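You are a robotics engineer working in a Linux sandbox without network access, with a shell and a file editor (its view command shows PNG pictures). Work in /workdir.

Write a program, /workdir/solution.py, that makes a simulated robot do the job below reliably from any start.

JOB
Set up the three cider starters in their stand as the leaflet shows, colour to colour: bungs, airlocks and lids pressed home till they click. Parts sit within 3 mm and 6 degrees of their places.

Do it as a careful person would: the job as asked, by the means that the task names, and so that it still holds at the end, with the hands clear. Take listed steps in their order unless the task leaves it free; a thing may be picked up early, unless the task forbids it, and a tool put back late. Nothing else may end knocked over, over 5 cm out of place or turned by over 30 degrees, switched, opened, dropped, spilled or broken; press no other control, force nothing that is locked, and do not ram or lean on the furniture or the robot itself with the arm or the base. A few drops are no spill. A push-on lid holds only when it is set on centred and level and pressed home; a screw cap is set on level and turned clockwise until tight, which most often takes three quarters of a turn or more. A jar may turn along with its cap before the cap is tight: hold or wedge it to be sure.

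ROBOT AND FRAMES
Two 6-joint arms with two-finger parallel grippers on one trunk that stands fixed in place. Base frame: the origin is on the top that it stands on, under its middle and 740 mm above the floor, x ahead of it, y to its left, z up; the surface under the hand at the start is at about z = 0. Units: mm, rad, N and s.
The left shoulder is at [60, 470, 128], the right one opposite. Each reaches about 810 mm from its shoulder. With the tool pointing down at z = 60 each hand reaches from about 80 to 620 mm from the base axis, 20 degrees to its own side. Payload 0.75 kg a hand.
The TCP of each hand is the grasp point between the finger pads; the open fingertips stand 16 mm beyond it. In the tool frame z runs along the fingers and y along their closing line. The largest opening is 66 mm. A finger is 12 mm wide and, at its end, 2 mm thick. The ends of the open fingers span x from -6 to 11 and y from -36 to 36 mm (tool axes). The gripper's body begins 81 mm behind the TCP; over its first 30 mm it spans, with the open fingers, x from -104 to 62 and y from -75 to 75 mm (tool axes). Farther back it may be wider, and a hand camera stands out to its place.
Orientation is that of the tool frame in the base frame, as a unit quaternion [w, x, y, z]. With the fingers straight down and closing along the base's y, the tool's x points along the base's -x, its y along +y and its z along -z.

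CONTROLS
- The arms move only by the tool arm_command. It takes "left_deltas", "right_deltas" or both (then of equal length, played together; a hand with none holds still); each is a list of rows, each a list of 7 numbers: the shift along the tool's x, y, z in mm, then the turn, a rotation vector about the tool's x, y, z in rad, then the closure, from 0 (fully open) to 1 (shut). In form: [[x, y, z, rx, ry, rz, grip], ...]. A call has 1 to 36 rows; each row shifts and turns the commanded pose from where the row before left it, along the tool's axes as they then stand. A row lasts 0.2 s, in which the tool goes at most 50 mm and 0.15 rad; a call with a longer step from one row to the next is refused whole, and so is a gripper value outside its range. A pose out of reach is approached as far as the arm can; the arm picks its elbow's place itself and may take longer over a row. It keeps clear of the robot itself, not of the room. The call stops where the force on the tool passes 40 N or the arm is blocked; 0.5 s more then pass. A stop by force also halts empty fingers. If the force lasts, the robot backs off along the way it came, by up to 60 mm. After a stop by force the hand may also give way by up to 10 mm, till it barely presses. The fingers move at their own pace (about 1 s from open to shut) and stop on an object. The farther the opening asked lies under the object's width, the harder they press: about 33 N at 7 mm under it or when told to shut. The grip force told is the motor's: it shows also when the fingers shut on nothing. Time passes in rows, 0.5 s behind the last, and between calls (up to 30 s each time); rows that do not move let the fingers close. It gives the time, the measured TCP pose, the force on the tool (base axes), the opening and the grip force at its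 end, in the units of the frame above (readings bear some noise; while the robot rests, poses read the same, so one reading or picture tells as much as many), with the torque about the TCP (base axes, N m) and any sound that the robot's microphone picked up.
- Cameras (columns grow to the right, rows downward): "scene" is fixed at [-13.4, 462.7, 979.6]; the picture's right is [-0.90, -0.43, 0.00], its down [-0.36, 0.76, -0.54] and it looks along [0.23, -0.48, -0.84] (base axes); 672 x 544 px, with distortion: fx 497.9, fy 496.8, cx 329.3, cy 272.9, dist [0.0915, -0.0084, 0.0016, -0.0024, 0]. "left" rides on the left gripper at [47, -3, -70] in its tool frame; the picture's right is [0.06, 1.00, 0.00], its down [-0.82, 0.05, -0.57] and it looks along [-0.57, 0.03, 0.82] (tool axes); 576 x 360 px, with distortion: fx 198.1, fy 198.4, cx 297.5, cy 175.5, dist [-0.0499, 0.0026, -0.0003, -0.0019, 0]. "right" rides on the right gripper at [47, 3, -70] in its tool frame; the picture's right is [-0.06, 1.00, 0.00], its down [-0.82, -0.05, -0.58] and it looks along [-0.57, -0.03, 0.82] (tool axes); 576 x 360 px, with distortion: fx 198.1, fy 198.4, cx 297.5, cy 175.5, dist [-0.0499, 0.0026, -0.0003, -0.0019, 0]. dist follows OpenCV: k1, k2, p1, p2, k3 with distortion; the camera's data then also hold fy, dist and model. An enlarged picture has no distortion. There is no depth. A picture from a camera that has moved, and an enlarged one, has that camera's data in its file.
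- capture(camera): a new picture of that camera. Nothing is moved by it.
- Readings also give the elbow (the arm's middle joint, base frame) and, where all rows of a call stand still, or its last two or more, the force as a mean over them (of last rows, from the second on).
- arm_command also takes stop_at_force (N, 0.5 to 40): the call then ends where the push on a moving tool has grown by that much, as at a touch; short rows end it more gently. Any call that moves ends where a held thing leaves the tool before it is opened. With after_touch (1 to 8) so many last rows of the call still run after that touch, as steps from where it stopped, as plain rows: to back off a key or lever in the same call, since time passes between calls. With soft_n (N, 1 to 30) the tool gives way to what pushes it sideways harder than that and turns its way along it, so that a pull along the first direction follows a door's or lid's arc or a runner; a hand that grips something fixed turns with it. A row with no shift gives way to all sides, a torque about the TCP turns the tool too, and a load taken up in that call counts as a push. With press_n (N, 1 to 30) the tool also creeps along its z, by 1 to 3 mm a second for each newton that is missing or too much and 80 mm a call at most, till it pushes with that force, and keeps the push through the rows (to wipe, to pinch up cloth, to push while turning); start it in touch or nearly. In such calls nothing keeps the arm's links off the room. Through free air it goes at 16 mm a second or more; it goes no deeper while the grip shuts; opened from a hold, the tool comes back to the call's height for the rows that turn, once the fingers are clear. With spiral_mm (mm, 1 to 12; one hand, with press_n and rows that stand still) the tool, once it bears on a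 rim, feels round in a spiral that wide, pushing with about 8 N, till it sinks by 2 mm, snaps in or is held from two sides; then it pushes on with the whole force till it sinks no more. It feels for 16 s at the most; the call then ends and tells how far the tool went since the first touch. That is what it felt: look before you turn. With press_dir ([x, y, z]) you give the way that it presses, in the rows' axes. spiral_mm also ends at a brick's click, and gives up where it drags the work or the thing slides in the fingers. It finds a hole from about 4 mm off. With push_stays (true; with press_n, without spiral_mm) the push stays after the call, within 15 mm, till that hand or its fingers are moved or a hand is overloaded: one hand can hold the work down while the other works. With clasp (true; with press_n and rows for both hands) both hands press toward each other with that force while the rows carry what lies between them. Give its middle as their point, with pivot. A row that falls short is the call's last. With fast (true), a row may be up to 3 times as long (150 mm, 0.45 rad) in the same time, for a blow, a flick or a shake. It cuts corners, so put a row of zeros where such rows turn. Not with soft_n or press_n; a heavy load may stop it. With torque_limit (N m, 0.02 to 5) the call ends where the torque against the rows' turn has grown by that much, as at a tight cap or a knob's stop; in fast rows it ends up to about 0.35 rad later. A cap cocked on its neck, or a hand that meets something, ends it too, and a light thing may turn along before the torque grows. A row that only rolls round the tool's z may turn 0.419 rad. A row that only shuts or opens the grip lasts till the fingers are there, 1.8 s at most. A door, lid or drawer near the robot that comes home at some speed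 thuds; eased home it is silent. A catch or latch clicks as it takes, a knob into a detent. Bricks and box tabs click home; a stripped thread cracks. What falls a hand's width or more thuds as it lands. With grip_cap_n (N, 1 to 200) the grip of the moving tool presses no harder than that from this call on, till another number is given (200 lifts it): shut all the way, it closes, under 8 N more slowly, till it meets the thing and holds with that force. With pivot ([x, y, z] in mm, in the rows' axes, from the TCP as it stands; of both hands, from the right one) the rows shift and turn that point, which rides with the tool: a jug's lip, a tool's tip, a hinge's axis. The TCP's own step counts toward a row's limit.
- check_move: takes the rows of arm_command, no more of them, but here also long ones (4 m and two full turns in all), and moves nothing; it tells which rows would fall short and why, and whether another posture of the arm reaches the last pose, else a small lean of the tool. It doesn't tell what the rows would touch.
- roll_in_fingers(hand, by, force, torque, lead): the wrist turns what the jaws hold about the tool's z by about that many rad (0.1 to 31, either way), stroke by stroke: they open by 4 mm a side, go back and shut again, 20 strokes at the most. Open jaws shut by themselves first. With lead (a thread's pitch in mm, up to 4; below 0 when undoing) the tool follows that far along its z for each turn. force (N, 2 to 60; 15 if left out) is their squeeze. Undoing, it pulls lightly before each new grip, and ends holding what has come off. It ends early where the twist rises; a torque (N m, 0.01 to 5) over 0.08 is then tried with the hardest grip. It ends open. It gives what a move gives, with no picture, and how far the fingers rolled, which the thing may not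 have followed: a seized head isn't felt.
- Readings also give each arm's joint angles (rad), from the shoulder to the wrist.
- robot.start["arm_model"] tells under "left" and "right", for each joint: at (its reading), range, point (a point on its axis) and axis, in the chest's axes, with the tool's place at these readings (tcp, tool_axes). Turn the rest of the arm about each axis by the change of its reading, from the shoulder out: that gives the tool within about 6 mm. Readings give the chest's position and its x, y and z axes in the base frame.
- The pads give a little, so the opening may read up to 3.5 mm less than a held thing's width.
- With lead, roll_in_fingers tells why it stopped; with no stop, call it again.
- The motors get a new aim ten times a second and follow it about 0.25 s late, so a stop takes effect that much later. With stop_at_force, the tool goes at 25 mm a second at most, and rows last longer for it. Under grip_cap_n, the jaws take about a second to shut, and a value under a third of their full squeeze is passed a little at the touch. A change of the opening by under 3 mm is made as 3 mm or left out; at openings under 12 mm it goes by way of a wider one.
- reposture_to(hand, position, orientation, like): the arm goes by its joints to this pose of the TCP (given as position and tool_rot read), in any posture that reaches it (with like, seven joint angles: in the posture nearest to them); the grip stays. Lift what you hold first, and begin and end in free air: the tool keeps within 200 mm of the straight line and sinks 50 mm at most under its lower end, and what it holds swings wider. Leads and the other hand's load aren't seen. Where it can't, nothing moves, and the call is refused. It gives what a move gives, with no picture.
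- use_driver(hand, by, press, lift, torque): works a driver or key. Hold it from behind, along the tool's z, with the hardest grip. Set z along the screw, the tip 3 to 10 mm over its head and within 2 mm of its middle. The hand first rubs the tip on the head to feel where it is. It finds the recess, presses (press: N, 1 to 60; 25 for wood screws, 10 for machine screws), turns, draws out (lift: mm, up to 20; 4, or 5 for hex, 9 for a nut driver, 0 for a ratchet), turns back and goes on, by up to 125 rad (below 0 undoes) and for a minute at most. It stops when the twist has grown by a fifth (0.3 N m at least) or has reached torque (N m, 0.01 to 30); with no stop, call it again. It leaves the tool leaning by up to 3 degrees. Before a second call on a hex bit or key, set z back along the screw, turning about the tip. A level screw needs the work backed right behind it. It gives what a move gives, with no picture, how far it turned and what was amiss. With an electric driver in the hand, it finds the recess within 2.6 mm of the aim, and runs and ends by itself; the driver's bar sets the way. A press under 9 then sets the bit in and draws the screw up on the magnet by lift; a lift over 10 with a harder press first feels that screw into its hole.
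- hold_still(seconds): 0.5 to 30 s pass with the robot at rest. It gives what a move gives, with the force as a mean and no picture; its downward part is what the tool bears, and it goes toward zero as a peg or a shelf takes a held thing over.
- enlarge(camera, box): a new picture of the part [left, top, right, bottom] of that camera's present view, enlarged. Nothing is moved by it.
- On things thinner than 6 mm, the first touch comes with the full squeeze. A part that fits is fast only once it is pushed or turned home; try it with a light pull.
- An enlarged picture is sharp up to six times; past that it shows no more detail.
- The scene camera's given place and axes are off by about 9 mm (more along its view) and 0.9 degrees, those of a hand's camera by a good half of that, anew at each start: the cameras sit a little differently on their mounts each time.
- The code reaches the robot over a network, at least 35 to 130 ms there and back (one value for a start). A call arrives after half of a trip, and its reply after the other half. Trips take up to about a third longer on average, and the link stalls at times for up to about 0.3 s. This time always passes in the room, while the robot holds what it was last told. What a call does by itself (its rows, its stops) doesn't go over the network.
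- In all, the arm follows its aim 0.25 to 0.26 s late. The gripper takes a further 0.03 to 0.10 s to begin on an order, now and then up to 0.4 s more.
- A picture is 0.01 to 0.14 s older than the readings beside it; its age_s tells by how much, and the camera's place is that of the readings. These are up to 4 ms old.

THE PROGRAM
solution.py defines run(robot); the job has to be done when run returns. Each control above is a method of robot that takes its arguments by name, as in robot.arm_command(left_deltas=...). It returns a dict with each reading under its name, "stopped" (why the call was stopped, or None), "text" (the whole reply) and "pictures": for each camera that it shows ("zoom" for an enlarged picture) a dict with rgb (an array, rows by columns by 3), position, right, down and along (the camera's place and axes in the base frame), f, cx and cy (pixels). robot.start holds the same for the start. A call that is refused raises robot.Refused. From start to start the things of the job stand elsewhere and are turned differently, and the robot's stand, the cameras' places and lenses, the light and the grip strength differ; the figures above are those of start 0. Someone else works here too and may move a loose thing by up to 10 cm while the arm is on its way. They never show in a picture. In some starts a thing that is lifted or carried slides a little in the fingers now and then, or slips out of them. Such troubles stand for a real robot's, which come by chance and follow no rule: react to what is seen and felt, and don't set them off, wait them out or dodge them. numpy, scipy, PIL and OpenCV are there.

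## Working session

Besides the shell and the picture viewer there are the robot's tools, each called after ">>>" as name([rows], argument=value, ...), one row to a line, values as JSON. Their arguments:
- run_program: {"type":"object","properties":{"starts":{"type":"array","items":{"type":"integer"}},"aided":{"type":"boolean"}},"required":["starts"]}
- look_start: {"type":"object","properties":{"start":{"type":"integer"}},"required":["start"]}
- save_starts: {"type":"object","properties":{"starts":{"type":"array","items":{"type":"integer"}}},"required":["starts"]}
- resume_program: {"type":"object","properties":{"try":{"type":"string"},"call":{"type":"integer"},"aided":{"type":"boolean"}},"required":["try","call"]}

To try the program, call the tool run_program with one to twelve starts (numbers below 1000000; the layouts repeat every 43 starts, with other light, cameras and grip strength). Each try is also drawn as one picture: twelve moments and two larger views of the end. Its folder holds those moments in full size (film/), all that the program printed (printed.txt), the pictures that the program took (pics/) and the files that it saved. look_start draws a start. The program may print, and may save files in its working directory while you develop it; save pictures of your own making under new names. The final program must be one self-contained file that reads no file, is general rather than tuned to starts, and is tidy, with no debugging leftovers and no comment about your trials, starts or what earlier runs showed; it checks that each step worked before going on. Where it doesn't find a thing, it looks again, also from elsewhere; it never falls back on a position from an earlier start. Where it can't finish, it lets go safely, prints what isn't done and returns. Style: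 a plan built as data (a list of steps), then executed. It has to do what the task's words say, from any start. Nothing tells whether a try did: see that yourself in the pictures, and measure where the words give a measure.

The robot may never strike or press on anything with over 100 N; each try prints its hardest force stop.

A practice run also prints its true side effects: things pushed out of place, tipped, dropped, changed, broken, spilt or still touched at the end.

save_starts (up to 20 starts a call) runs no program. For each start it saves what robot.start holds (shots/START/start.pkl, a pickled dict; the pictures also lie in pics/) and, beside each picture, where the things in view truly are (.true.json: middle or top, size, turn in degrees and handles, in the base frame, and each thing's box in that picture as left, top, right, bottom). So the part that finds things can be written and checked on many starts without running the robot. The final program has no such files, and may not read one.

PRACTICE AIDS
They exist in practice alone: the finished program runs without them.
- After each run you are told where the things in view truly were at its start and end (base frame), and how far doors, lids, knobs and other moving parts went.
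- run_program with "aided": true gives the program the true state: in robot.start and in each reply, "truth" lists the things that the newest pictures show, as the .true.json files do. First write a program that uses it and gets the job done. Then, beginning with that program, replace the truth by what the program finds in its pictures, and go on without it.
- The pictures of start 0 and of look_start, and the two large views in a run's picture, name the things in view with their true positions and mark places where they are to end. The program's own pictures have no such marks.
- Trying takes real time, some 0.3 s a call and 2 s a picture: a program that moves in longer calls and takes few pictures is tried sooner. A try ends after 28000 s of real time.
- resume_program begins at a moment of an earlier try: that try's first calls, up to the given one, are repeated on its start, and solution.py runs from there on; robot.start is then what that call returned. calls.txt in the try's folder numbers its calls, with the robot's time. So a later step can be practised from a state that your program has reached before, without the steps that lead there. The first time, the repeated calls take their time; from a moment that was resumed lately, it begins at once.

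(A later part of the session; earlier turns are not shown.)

```bash
cd /workdir && cat build.sh && wc -l src/*.py dev/*.py
```

```text
#!/bin/bash
# ./build.sh -> final; ./build.sh dev/x.py -> with dev recorder and x.py
cd /workdir; if [ $# -gt 0 ]; then cat src/*.py dev/rec.py "$@" > solution.py; else cat src/*.py > solution.py; fi
python3 -m py_compile solution.py && rm -rf __pycache__
   108 src/10_base.py
   423 src/20_vision.py
    65 src/30_kin.py
   175 src/40_arm.py
    72 src/50_calib.py
    59 src/60_room.py
   174 src/70_world.py
    89 src/80_plan.py
    46 dev/base.py
    24 dev/cal1.py
    45 dev/cal2.py
    29 dev/cal3.py
    29 dev/e1.py
    42 dev/e10.py
    34 dev/e2.py
    17 dev/e3.py
    27 dev/e4.py
    19 dev/e5.py
     5 dev/e6.py
    25 dev/e7.py
    38 dev/e8.py
    23 dev/e9.py
    53 dev/fr.py
    50 dev/lib.py
    17 dev/mos.py
    45 dev/opt_survey.py
    35 dev/rec.py
     6 dev/show.py
    60 dev/t2.py
   105 dev/v0.py
    66 dev/x.py
  2005 total
```

```bash
cd /workdir && cat src/10_base.py src/20_vision.py
```

```text
"""Sets up the three cider starters in their stand, in the leaflet's order.

The hand cameras find the things by their colour and outline.  The same
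sightings calibrate both arms.  Each step of PLAN fetches one part, by way of
the table if one arm cannot do it alone, fits it and checks that it is home.
Units are mm, rad and N, in the base frame unless said otherwise.
"""
from dataclasses import dataclass, field

import cv2
import numpy as np
from scipy.sparse.csgraph import dijkstra
from scipy.spatial.transform import Rotation

COLOURS = ("yellow", "green", "red")
KINDS = ("bottle", "bung", "airlock", "bell", "lid")
HANDS = ("left", "right")
X, Y, Z = np.eye(3)
DOWN = np.diag([-1.0, 1.0, -1.0])


class Trouble(Exception):
    """A move or a check did not turn out as planned."""


# ---------------------------------------------------------------- geometry

def rot(vector):
    vector = np.asarray(vector, float)
    return Rotation.from_rotvec(vector.reshape(-1, 3)).as_matrix().reshape(vector.shape[:-1] + (3, 3))


def rotvec(matrix):
    return Rotation.from_matrix(matrix).as_rotvec()


def norm(v):
    return np.linalg.norm(v, axis=-1)


def unit(v):
    return v / np.maximum(norm(v), 1e-12)[..., None]


def ramp(value, low, high):
    return np.clip((value - low) / (high - low), 0, 1)


def wrap(angle):
    return (angle + np.pi) % (2 * np.pi) - np.pi


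def skew(v):
    return np.array([[0, -v[2], v[1]], [v[2], 0, -v[0]], [-v[1], v[0], 0]])


def swing(a, b):
    """The shortest turn, as a rotation vector, from direction a to direction b."""
    cross = np.cross(a, b)
    return unit(cross) * np.arctan2(norm(cross), a @ b)


def heading(yaw):
    return np.array([np.cos(yaw), np.sin(yaw), 0.0])


def grid(*axes):
    return np.stack(np.meshgrid(*axes, indexing="ij"), -1).reshape(-1, len(axes)).astype(float)


def frame(position=(0, 0, 0), rotation=np.eye(3)):
    """Poses as 4 x 4 matrices."""
    position, rotation = np.asarray(position, float), np.asarray(rotation, float)
    pose = np.zeros(np.broadcast_shapes(position.shape[:-1], rotation.shape[:-2]) + (4, 4))
    pose[..., :3, :3], pose[..., :3, 3], pose[..., 3, 3] = rotation, position, 1
    return pose


def inverse(pose):
    return np.linalg.inv(pose)


def place(pose, points):
    return points @ np.swapaxes(pose[..., :3, :3], -1, -2) + pose[..., None, :3, 3]


def origin(pose):
    return pose[..., :3, 3]


def axis(pose):
    return pose[..., :3, 2]


def nudge(pose, shift=(0, 0, 0), turn=(0, 0, 0)):
    """The pose shifted, and turned about its own origin, along the outer axes."""
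    return frame(origin(pose) + shift, rot(turn) @ pose[..., :3, :3])


def gap(a, b):
    """The shift and the turn that lead from pose a to pose b."""
    return np.r_[origin(b) - origin(a), rotvec(b[:3, :3] @ a[:3, :3].T)]


def hand_pose(yaw, lean=0.0):
    """Fingers down, or leaning towards the heading yaw; the camera is on the near side."""
    return rot(np.multiply.outer(yaw, Z)) @ rot(np.multiply.outer(lean, -Y)) @ DOWN


# ------------------------------------------------------------------ shapes

def rings(*profile):
    """Points on circles about z, given as (radius, height)."""
    t = np.linspace(0, 2 * np.pi, 48, endpoint=False)
    return np.vstack([np.c_[r * np.cos(t), r * np.sin(t), np.full(len(t), z)] for r, z in profile])


@dataclass
class Edge:
    """A feature to look for: a convex body's outline, or with `inner` a line that has that point inside."""
    points: np.ndarray
    ink: str = "own"
    inner: np.ndarray = None
    near_side: bool = False


def rim(radius, z, ink="any", near_side=False):
    points = rings((radius, z))
    return Edge(np.r_[points, points[:1]], ink, np.array([0, 0, z]), near_side)


def finger_edges(opening):
    line = np.array([[14.9, 17.6, -20], [7.7, 1.5, 16], [7.7, 0, 16], [-2.3, 0, 16], [-15.2, 3.6, -20]])
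    line = line + Y * opening / 2
    return [Edge(line * [1, s, 1], "dark", (line[0] + line[4]) * [0.5, 0.5 * s, 0.5]) for s in (1, -1)]


SOCKETS = {"yellow": -95.0, "green": 0.0, "red": 95.0}
OUTLINES = {
    "stand": [Edge(grid([-150, 150], [-48, 48], [-16, 16]), "wood")]
    + [Edge(grid([x - 35, x + 35], [-46, -35], [16.2]), colour) for colour, x in SOCKETS.items()],
    "bottle": [Edge(rings((25.5, -57), (25.5, 15)), "any"), Edge(rings((28.2, -25), (28.2, 5)), "any"),
               rim(28.2, -25, near_side=True), rim(28.2, 5, near_side=True), rim(25.5, 15, near_side=True)],
    "bung": [Edge(rings((16.5, -1), (16.5, 12), (15.5, 13))), Edge(rings((10.5, -13), (11.7, -10), (11.7, -1)))],
    "airlock": [Edge(rings((17, -13), (17, 33))), Edge(rings((3, -33), (4, -30), (4, -13)))],
    "bell": [Edge(rings((11, -17), (11, 17)))],
    "lid": [Edge(rings((20.5, -5.5), (20.5, 4.5), (19.5, 5.5)))],
}
RESTS = {"stand": [(0, 16)], "holder": [(0, 13)], "leaflet": [(0, 0)], "bottle": [(0, 61)],
         "bung": [(0, 13)], "airlock": [(np.pi / 2, 17)], "bell": [(0, 17)], "lid": [(0, 5.5)]}


# ------------------------------------------------------------------ vision

class View:
    """One picture, its camera's pose, and how strongly each pixel shows each colour ("ink")."""

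    def __init__(self, picture, light=None):
        self.rgb = np.asarray(picture["rgb"])
        self.size = np.array(self.rgb.shape[1::-1])
        axes = np.c_[picture["right"], picture["down"], picture["along"]]
        self.pose = frame(picture["position"], Rotation.from_matrix(axes).as_matrix())
        self.focal = np.array([picture["f"], picture.get("fy", picture["f"])])
        self.middle = np.array([picture["cx"], picture["cy"]])
        self.distortion = picture.get("dist", [0] * 5)
        self.light = self.table_light() if light is None else light
        self.ink = self.inks()

    def shades(self):
        smooth = cv2.GaussianBlur(self.rgb.astype(np.float32), (0, 0), 0.8) + 4
        red, green, blue = np.moveaxis(smooth, 2, 0)
        return np.log(red / green), np.log(blue / green), green

    def table_light(self):
        """The table's tint and brightness, against which all colours are judged."""
        a, b, level = self.shades()
        table = (a > 0) & (a < 0.3) & (b < -0.15) & (b > -0.5) & (level > 0.55 * np.percentile(level, 85))
        table |= table.sum() < 500
        return np.array([np.median(c[table]) for c in (a, b, level)], np.float32)

    def inks(self):
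        a, b, level = self.shades()
        a, b, level = a - self.light[0], b - self.light[1], level / self.light[2]
        ink = {
            "red": ramp(a, 0.2, 0.5) * ramp(b, -0.2, 0) * ramp(level * np.exp(a), 0.22, 0.4),
            "green": ramp(-a, 0.2, 0.4) * ramp(-b, -0.2, -0.05),
            "yellow": ramp(-b, 0.12, 0.36) * ramp(-abs(a - 0.06), -0.3, -0.15),
            "white": ramp(b, 0.05, 0.17) * ramp(level, 0.4, 0.6) * ramp(-abs(a + 0.1), -0.25, -0.15),
            "wood": ramp(-level, -0.75, -0.55) * ramp(a, -0.05, 0.05),
            "table": ramp(-abs(a), -0.14, -0.08) * ramp(-abs(b), -0.16, -0.09) * ramp(level, 0.4, 0.55),
        }
        ink["level"] = ramp(level / cv2.GaussianBlur(level, (0, 0), 12), 0.6, 1.4)
        ink["juice"] = np.maximum.reduce([ramp(-b, 0.1, 0.3), ink["red"], ink["green"]])
        ink["dark"] = ramp(-level, -0.65, -0.42) * (1 - ink["juice"]) * ramp(-a, -0.2, -0.08)
        _, labels = cv2.connectedComponents(cv2.morphologyEx(np.uint8(ink["dark"] > 0.6), cv2.MORPH_OPEN, np.ones((5, 5))))
        fingers = np.isin(labels, np.r_[labels[-1], labels[:, 0], labels[:, -1]]) & (labels > 0)
        ink["blocked"] = cv2.dilate(np.uint8(fingers), np.ones((7, 7)))
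        return {name: (value * 255.0).astype(np.uint8) for name, value in ink.items()}

    def distort(self, flat):
        k1, k2, p1, p2, _ = self.distortion
        x, y = flat[..., 0], flat[..., 1]
        r = np.minimum(x * x + y * y, 6)
        skewed = np.stack([2 * p1 * x * y + p2 * (r + 2 * x * x), p1 * (r + 2 * y * y) + 2 * p2 * x * y], -1)
        return flat * (1 + k1 * r + k2 * r * r)[..., None] + skewed

    def local(self, points):
        return (points - origin(self.pose)) @ self.pose[:3, :3]

    def project(self, points):
        local = self.local(points)
        flat = np.clip(local[..., :2] / np.maximum(local[..., 2:], 1e-3), -4, 4)
        return self.distort(flat) * self.focal + self.middle

    def ground(self, pixel, z):
        """Where the ray through a pixel meets the height z; None if it does not go down."""
        flat = seen = (np.asarray(pixel) - self.middle) / self.focal
        for _ in range(8):
            flat = flat + seen - self.distort(flat)
        ray = unit(self.pose[:3, :3] @ np.r_[flat, 1])
        return origin(self.pose) + ray * (z - self.pose[2, 3]) / ray[2] if ray[2] < -0.2 else None

    def sample(self, image, pixels):
        flat = pixels.reshape(-1, 2).astype(np.float32)
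        padded = np.resize(flat, (len(flat) // 1024 + 1, 1024, 2))
        values = cv2.remap(image, padded, None, cv2.INTER_LINEAR, borderMode=cv2.BORDER_REPLICATE)
        return values.reshape(-1, *image.shape[2:])[:len(flat)].reshape(pixels.shape[:-1] + image.shape[2:]) / 255.0

    def inside(self, pixels):
        return ((pixels > 3) & (pixels < self.size - 4)).all(-1)

    def sees(self, pixels):
        return self.inside(pixels) & (self.sample(self.ink["blocked"], pixels) < 0.5)

    def hull(self, edge, pose):
        """The corners of a convex body's outline; None if it reaches behind the camera."""
        local = self.local(place(pose, edge.points))
        if local[:, 2].min() < 8:
            return None
        return edge.points[cv2.convexHull((local[:, :2] / local[:, 2:] * 500).astype(np.float32), returnPoints=False)[:, 0]]

    def contour(self, edges, colour, pose):
        """Points along a shape's edges: (ink, points in the shape's frame, pixels, outward normals)."""
        found = []
        hulls = [None if e.inner is not None else self.hull(e, pose) for e in edges]
        for edge, hull in zip(edges, hulls):
            if edge.inner is None and hull is None:
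                continue
            line = edge.points if hull is None else np.r_[hull, hull[:1]]
            local = self.local(place(pose, line))
            depth = np.maximum(local[:, 2:], 8)
            run = np.r_[0, np.cumsum(norm(np.diff(local[:, :2] / depth, axis=0)))] * self.focal[0]
            count = int(np.clip(run[-1] / 2.5, 12, 140))
            at = (np.arange(count) + 0.5) * run[-1] / count
            k = np.clip(np.searchsorted(run, at) - 1, 0, len(line) - 2)
            share = ((at - run[k]) / np.maximum(run[k + 1] - run[k], 1e-9))[:, None]
            share = share * depth[k] / (share * depth[k] + (1 - share) * depth[k + 1])
            points = line[k] + share * (line[k + 1] - line[k])
            pixels = self.project(place(pose, points))
            along = unit(self.project(place(pose, points + 0.05 * unit(line[k + 1] - line[k]))) - pixels)
            normals = along[:, ::-1] * [1, -1]
            keep = self.inside(pixels)
            if hull is None:
                outward = self.project(place(pose, points + 0.01 * (points - edge.inner))) - pixels
                normals = normals * np.sign((normals * outward).sum(1))[:, None]
                if edge.near_side:
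                    camera = place(inverse(pose), origin(self.pose)[None])
                    keep &= (unit(points - edge.inner) * unit(camera - points)).sum(1) > 0.02
            for other, body in zip(edges, hulls):
                if hull is not None and body is not None and other is not edge and other.ink == edge.ink:
                    polygon = self.project(place(pose, body)).astype(np.float32)
                    keep &= [cv2.pointPolygonTest(polygon, tuple(p), True) < -1.0 for p in pixels]
            found.append((colour if edge.ink == "own" else edge.ink, points, pixels, normals, keep))
        return found

    def step(self, ink, pixels, normals, width=2.0):
        """How much the ink falls off across the given contour points."""
        if ink == "any":
            change = self.sample(self.rgb, pixels - normals * width) - self.sample(self.rgb, pixels + normals * width)
            return np.minimum(norm(change) * 1000 / self.light[2], 1)
        return self.sample(self.ink[ink], pixels - normals * width) - self.sample(self.ink[ink], pixels + normals * width)

    def nearest_edges(self, ink, pixels, normals, reach):
        """The offsets along the normals to the edges in the picture, and which of them are clear."""
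        offsets = np.arange(-reach, reach + 0.1, 0.5)
        across = normals[:, None]
        line = pixels[:, None] + across * offsets[:, None]
        strength = sum(self.step(ink, line, across, width) for width in (1.0, 2.0)) / 2
        best = np.argmax(strength * (1 - 0.4 * (offsets / reach) ** 2), 1)
        offset = offsets[best]
        for _ in range(2):
            colours = self.sample(self.rgb, pixels[:, None] + across * (offset[:, None] + np.arange(-3, 3.1, 0.5))[..., None])
            outer = colours[:, -3:].mean(1, keepdims=True)
            contrast = colours[:, :3].mean(1, keepdims=True) - outer
            share = np.clip(((colours - outer) * contrast).sum(2) / ((contrast ** 2).sum(2) + 1e-9), 0, 1)
            offset = offset + np.clip((share.sum(1) - 6.5) / 2, -1, 1)
        return offset, (strength.max(1) > 0.25) & (norm(contrast[:, 0]) * 255 > 0.07 * self.light[2])

    def trace(self, edges, colour, pose, reach):
        """Matches a shape's contour: (points, pixels found, normals, points in sight, points in all)."""
        parts, in_sight, total = [np.zeros((0, 7))], 0, 0
        for ink, points, pixels, normals, keep in self.contour(edges, colour, pose):
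            total += (keep | ~self.inside(pixels)).sum()
            if ink != "dark":
                keep = keep & self.sees(pixels)
            if keep.any():
                points, pixels, normals = points[keep], pixels[keep], normals[keep]
                offset, clear = self.nearest_edges(ink, pixels, normals, reach)
                parts.append(np.c_[points, pixels + normals * offset[:, None], normals][clear])
                in_sight += keep.sum()
        return (*np.split(np.vstack(parts), [3, 5], axis=1), in_sight, total)

    def silhouette(self, edges, pose):
        mask = np.zeros(self.rgb.shape[:2], np.uint8)
        for hull in (self.hull(e, pose) for e in edges if e.inner is None):
            if hull is not None:
                cv2.fillPoly(mask, [np.round(self.project(place(pose, hull)) * 8).astype(np.int32)], 1, shift=3)
        return mask > 0

    def block(self, edges, pose):
        """Marks what a shape hides as out of sight."""
        self.ink["blocked"] |= 255 * cv2.dilate(np.uint8(self.silhouette(edges, pose)), np.ones((9, 9)))


@dataclass
class Fit:
    """A fitted pose; `support` is the share of the contour in sight that lies on edges in the picture."""
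    pose: np.ndarray
    support: float = 0.0
    in_sight: float = 0.0
    information: np.ndarray = None
    pull: np.ndarray = None


def fit_shape(views, edges, colour, guess, spread, reaches=(5, 3, 2)):
    """Moves a shape from `guess`, which is good to `spread` (shift, turn), onto its edges in the views."""
    prior = np.diag(1 / np.r_[spread, 0.3] ** 2)
    pose, swell = guess, 0.0
    for reach in reaches:
        traces = [view.trace(edges, colour, pose, reach) for view in views]
        if sum(len(t[0]) for t in traces) < 8:
            return Fit(guess)
        for _ in range(2):
            steps = np.r_[np.zeros((1, 6)), np.diag([0.01] * 3 + [1e-4] * 3)]
            poses = nudge(pose, steps[:, :3], steps[:, 3:])
            misses = np.hstack([((view.project(place(poses, points)) - pixels) * normals).sum(-1)
                                for view, (points, pixels, normals, _, _) in zip(views, traces)])
            slope = np.c_[(misses[1:] - misses[0]).T / steps[1:].sum(1), np.ones(misses.shape[1])]
            miss = misses[0] + swell
            weight = 1 / (1 + (miss / (0.3 * reach)) ** 2) / 0.5 ** 2
            information, pull = slope.T @ (slope * weight[:, None]), slope.T @ (weight * miss)
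            change = -np.linalg.solve(information + prior, pull + prior @ np.r_[gap(guess, pose), swell])
            pose, swell = nudge(pose, change[:3], change[3:6]), swell + change[6]
    pull = pull + information @ change
    pull[6] += prior[6, 6] * swell
    coupling = information[:6, 6] / (information[6, 6] + prior[6, 6])
    in_sight = sum(t[3] for t in traces)
    return Fit(pose, (abs(miss + slope @ change) < 1.2).sum() / in_sight, in_sight / sum(t[4] for t in traces),
               information[:6, :6] - np.outer(coupling, information[6, :6]), pull[:6] - coupling * pull[6])


def best_shift(views, edges, colour, pose, shifts, width=2.0):
    """The pose, moved by that one of the shifts which puts most of the contour on edges."""
    score = np.zeros(len(shifts))
    for view in views:
        for ink, points, _, normals, keep in view.contour(edges, colour, pose):
            keep[1::2] = False
            if keep.any():
                pixels = view.project(place(pose, points[keep]) + shifts[:, None])
                score += (view.step(ink, pixels, normals[keep], width) * view.inside(pixels)).sum(1)
    return nudge(pose, shifts[np.argmax(score)])



def rest_poses(kind, yaws=12):
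    """The ways in which a small part can rest on the table, over the origin."""
    poses = []
    for tilt, z in RESTS[kind]:
        lying = 0.1 < tilt < 3
        for yaw in np.arange(yaws if lying else 1) * 2 * np.pi / yaws:
            poses.append(frame(z * Z, rot(yaw * Z) @ rot(tilt * Y)))
    return poses


def blobs(view, colour):
    """The patches of one colour that could be a small part on the table: (mask, middle)."""
    mask = cv2.morphologyEx(np.uint8(view.ink[colour] > 110), cv2.MORPH_CLOSE, np.ones((3, 3)))
    count, labels, stats, middles = cv2.connectedComponentsWithStats(mask)
    for k in range(1, count):
        spot = view.ground(middles[k], 15)
        if spot is None or stats[k, 4] < 50:
            continue
        local = view.local(spot)
        area = stats[k, 4] * local[2] ** 3 / norm(local) / view.focal.prod()
        if norm(local) < 620 and 220 < area < 2900:
            outline = cv2.findContours(np.uint8(labels == k), cv2.RETR_EXTERNAL, cv2.CHAIN_APPROX_SIMPLE)[0]
            blob = cv2.drawContours(np.zeros_like(mask), outline, -1, 1, -1)
            around = cv2.dilate(blob, np.ones((13, 13))) > cv2.dilate(blob, np.ones((7, 7)))
            if np.mean(np.maximum(view.ink["table"], view.ink["wood"])[around]) > 130:
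                yield blob > 0, middles[k]


def overlap(view, blob, kind, pose):
    shape = view.silhouette(OUTLINES[kind], pose)
    return (shape & blob).sum() / max((shape | blob).sum(), 1)


def recognise(view, colour, blob, middle, doubt):
    """The kind of part that matches a blob best, as (overlap, kind, fit); the camera's pose is good to `doubt`."""
    best = (0, None, None)
    for kind in ("bell",) if colour == "white" else ("bung", "airlock", "lid"):
        guesses = [nudge(pose, view.ground(middle, pose[2, 3]) * [1, 1, 0]) for pose in rest_poses(kind)]
        scores = [overlap(view, blob, kind, pose) for pose in guesses]
        for k in np.argsort(scores)[::-1][:3]:
            if scores[k] > max(0.5, max(scores) - 0.1):
                spread = [10, 10, doubt[0], doubt[1], doubt[1], 0.3]
                fit = fit_shape([view], OUTLINES[kind], colour, guesses[k], spread, (4, 3, 2))
                score = overlap(view, blob, kind, fit.pose) * fit.support
                if score > best[0]:
                    best = (score, kind, fit)
    return best


def small_parts(view, doubt=(1.5, 0.01)):
    """The small parts that lie free in a view, as (score, kind, colour, fit)."""
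    for colour in COLOURS + ("white",):
        for blob, middle in blobs(view, colour):
            score, kind, fit = recognise(view, colour, blob, middle, doubt)
            if kind and fit.in_sight > 0.6:
                yield score, kind, colour, fit


def facing(views, pose):
    """The views that have a place in sight."""
    return [v for v in views if v.local(origin(pose))[2] > 0 and norm(v.local(origin(pose))) < 620 and v.sees(v.project(origin(pose)[None]))[0]]


def top_view(views, inks, z):
    """The inks at height z over the cells of TABLE, as the views that see a cell best show them."""
    points = grid(*TABLE, [z])
    total, weights = np.zeros((len(points), len(inks))), np.full(len(points), 1e-3)
    for view in views:
        local = view.local(points)
        near = np.flatnonzero((local[:, 2] > 0.45 * norm(local)) & (norm(local) < 750))
        pixels = view.project(points[near])
        weight = view.sees(pixels) * (300 / norm(local[near])) ** 4
        total[near] += view.sample(np.dstack([view.ink[name] for name in inks] * 2)[..., :max(len(inks), 2)], pixels)[:, :len(inks)] * weight[:, None]
        weights[near] += weight
    return dict(zip(inks, np.float32(total / weights[:, None]).T.reshape(-1, len(TABLE[0]), len(TABLE[1]))))


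def match(views, z, probes, yaws):
    """The score and pose of the best place for a flat pattern of probes (ink, weight, points) at height z."""
    maps = top_view(views, list(dict.fromkeys(ink for ink, _, _ in probes)), z)
    cell, best = TABLE[0][1] - TABLE[0][0], (-np.inf, None)
    for yaw in yaws:
        score = 0
        for ink, weight, points in probes:
            cells = np.round(points @ rot(yaw * Z)[:2, :2].T / cell).astype(int)
            half = abs(cells).max()
            kernel = np.zeros((2 * half + 1,) * 2, np.float32)
            np.add.at(kernel, tuple((cells + half).T), weight / len(points))
            score = score + cv2.filter2D(maps[ink], -1, kernel, borderType=cv2.BORDER_CONSTANT)
        i, j = np.unravel_index(np.argmax(score), score.shape)
        if score[i, j] > best[0]:
            best = (score[i, j], frame([TABLE[0][i], TABLE[1][j], 0], rot(yaw * Z)))
    return best


def span(low, high, step=4):
    return np.arange(low, high + 0.1, step)


TABLE = (span(-160, 840), span(-900, 900))
PATTERNS = {
    "stand": (32, [(colour, 0.25, grid(span(x - 30, x + 30), [-42, -39])) for colour, x in SOCKETS.items()]
              + [("wood", 0.25, grid(span(-140, 140, 8), [-28, 40])), ("wood", -0.25, grid(span(-140, 140, 8), [-66, 66]))],
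              np.radians(span(0, 357, 3))),
    "holder": (26, [("level", 1, grid(span(-80, 80), [-17, -13, 13, 17])), ("level", -0.8, grid(span(-80, 80), [-27, 27])),
                    ("level", 0.6, grid([-80, -72, -28, 28, 72, 80], span(-12, 12))), ("level", -0.2, grid([-90, 90], span(-16, 16))),
                    ("level", -0.6, grid([-55, 0, 55], [0]))], np.radians(span(0, 175, 5))),
    "leaflet": (0, [("white", 1, grid([6, 14], span(-200, 200, 8))), ("white", -1, grid([-6, -14], span(-200, 200, 8))),
                    ("table", 0.5, grid([-14, 14], [-230, -220, 220, 230])), ("table", 0.5, grid([-14], span(-200, 200, 8)))], np.radians(span(-40, 40, 2))),
}


PATTERN_SCORES = {"stand": 0.55, "holder": 0.5, "leaflet": 0.9}
LEAFLET_LEAN = 0.33


def bottle_votes(views, cells):
    """For upright bottles standing on the cells: how well the views agree, and the band's red and green."""
    votes, weights = np.zeros((len(cells), 3)), np.full(len(cells), 0.7)
    for view in views:
        towards = origin(view.pose) - cells - 40 * Z
        local = -towards @ view.pose[:3, :3]
        near = np.flatnonzero((local[:, 2] > 0.45 * norm(local)) & (norm(local) < 650) & (unit(towards)[:, 2] < 0.92))
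        facing = np.arctan2(towards[near, 1], towards[near, 0])[:, None]

        def probe(ink, radius, angles, heights):
            a, z = grid(angles, heights).T
            ring = np.stack([radius * np.cos(facing + a), radius * np.sin(facing + a), z + 0 * facing], -1)
            return view.sample(view.ink[ink], view.project(cells[near, None] + ring))

        seen = view.sees(view.project(cells[near] + 30 * Z)) & view.sees(view.project(cells[near] + 5 * Z))
        weights[near] += seen
        juicy = seen & (probe("juice", 25, [0], [20])[:, 0] > 0.2)
        near, facing = near[juicy], facing[juicy]
        if len(near):
            red, green, yellow, white = (probe(ink, 28, span(-1.2, 1.2, 0.3), [40, 51, 62]) for ink in ("red", "green", "yellow", "white"))
            band = np.minimum(red + green + yellow + white, 1).mean(1) * (0.3 + 0.7 * ramp((red + green + white).mean(1), 0.02, 0.15))
            juice = probe("yellow", 25, [-0.9, 0, 0.9], [12, 26]).mean(1) - probe("juice", 36, [-1.5, 0, 1.5], [-2]).mean(1) / 2
            score = band * np.maximum(juice, 0) * (1 - probe("juice", 35, [-1.5, 1.5], [25, 50]).mean(1))
            votes[near] += score[:, None] * np.c_[np.ones(len(near)), red.mean(1), green.mean(1)]
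    return votes[:, 0] / weights, votes[:, 1:] / (votes[:, :1] + 1e-6)


def bottles(views):
    """The bottles that stand in the views, as (score, colour, pose), the surest first."""
    cells = grid(*TABLE, [0])
    votes, bands = bottle_votes(views, cells)
    found = []
    while votes.max() > 0.04 and len(found) < 10:
        k = np.argmax(votes)
        pose = frame(cells[k] + 61 * Z)
        seen = facing(views, pose)
        pose = best_shift(seen, OUTLINES["bottle"], None, pose, grid(span(-12, 12, 2), span(-12, 12, 2), [0]), 1.5)
        fit = fit_shape(seen, OUTLINES["bottle"], None, pose, [5, 5, 0.1, 1e-3, 1e-3, 1e-3], (3, 2, 2))
        found.append((min(votes[k], 0.2) + fit.support, COLOURS[np.argmax([0.07, bands[k, 1], bands[k, 0]])], fit.pose))
        votes[norm(cells - cells[k]) < 45] = 0
    return sorted((f for f in found if f[0] > 0.58), key=lambda f: -f[0])
```

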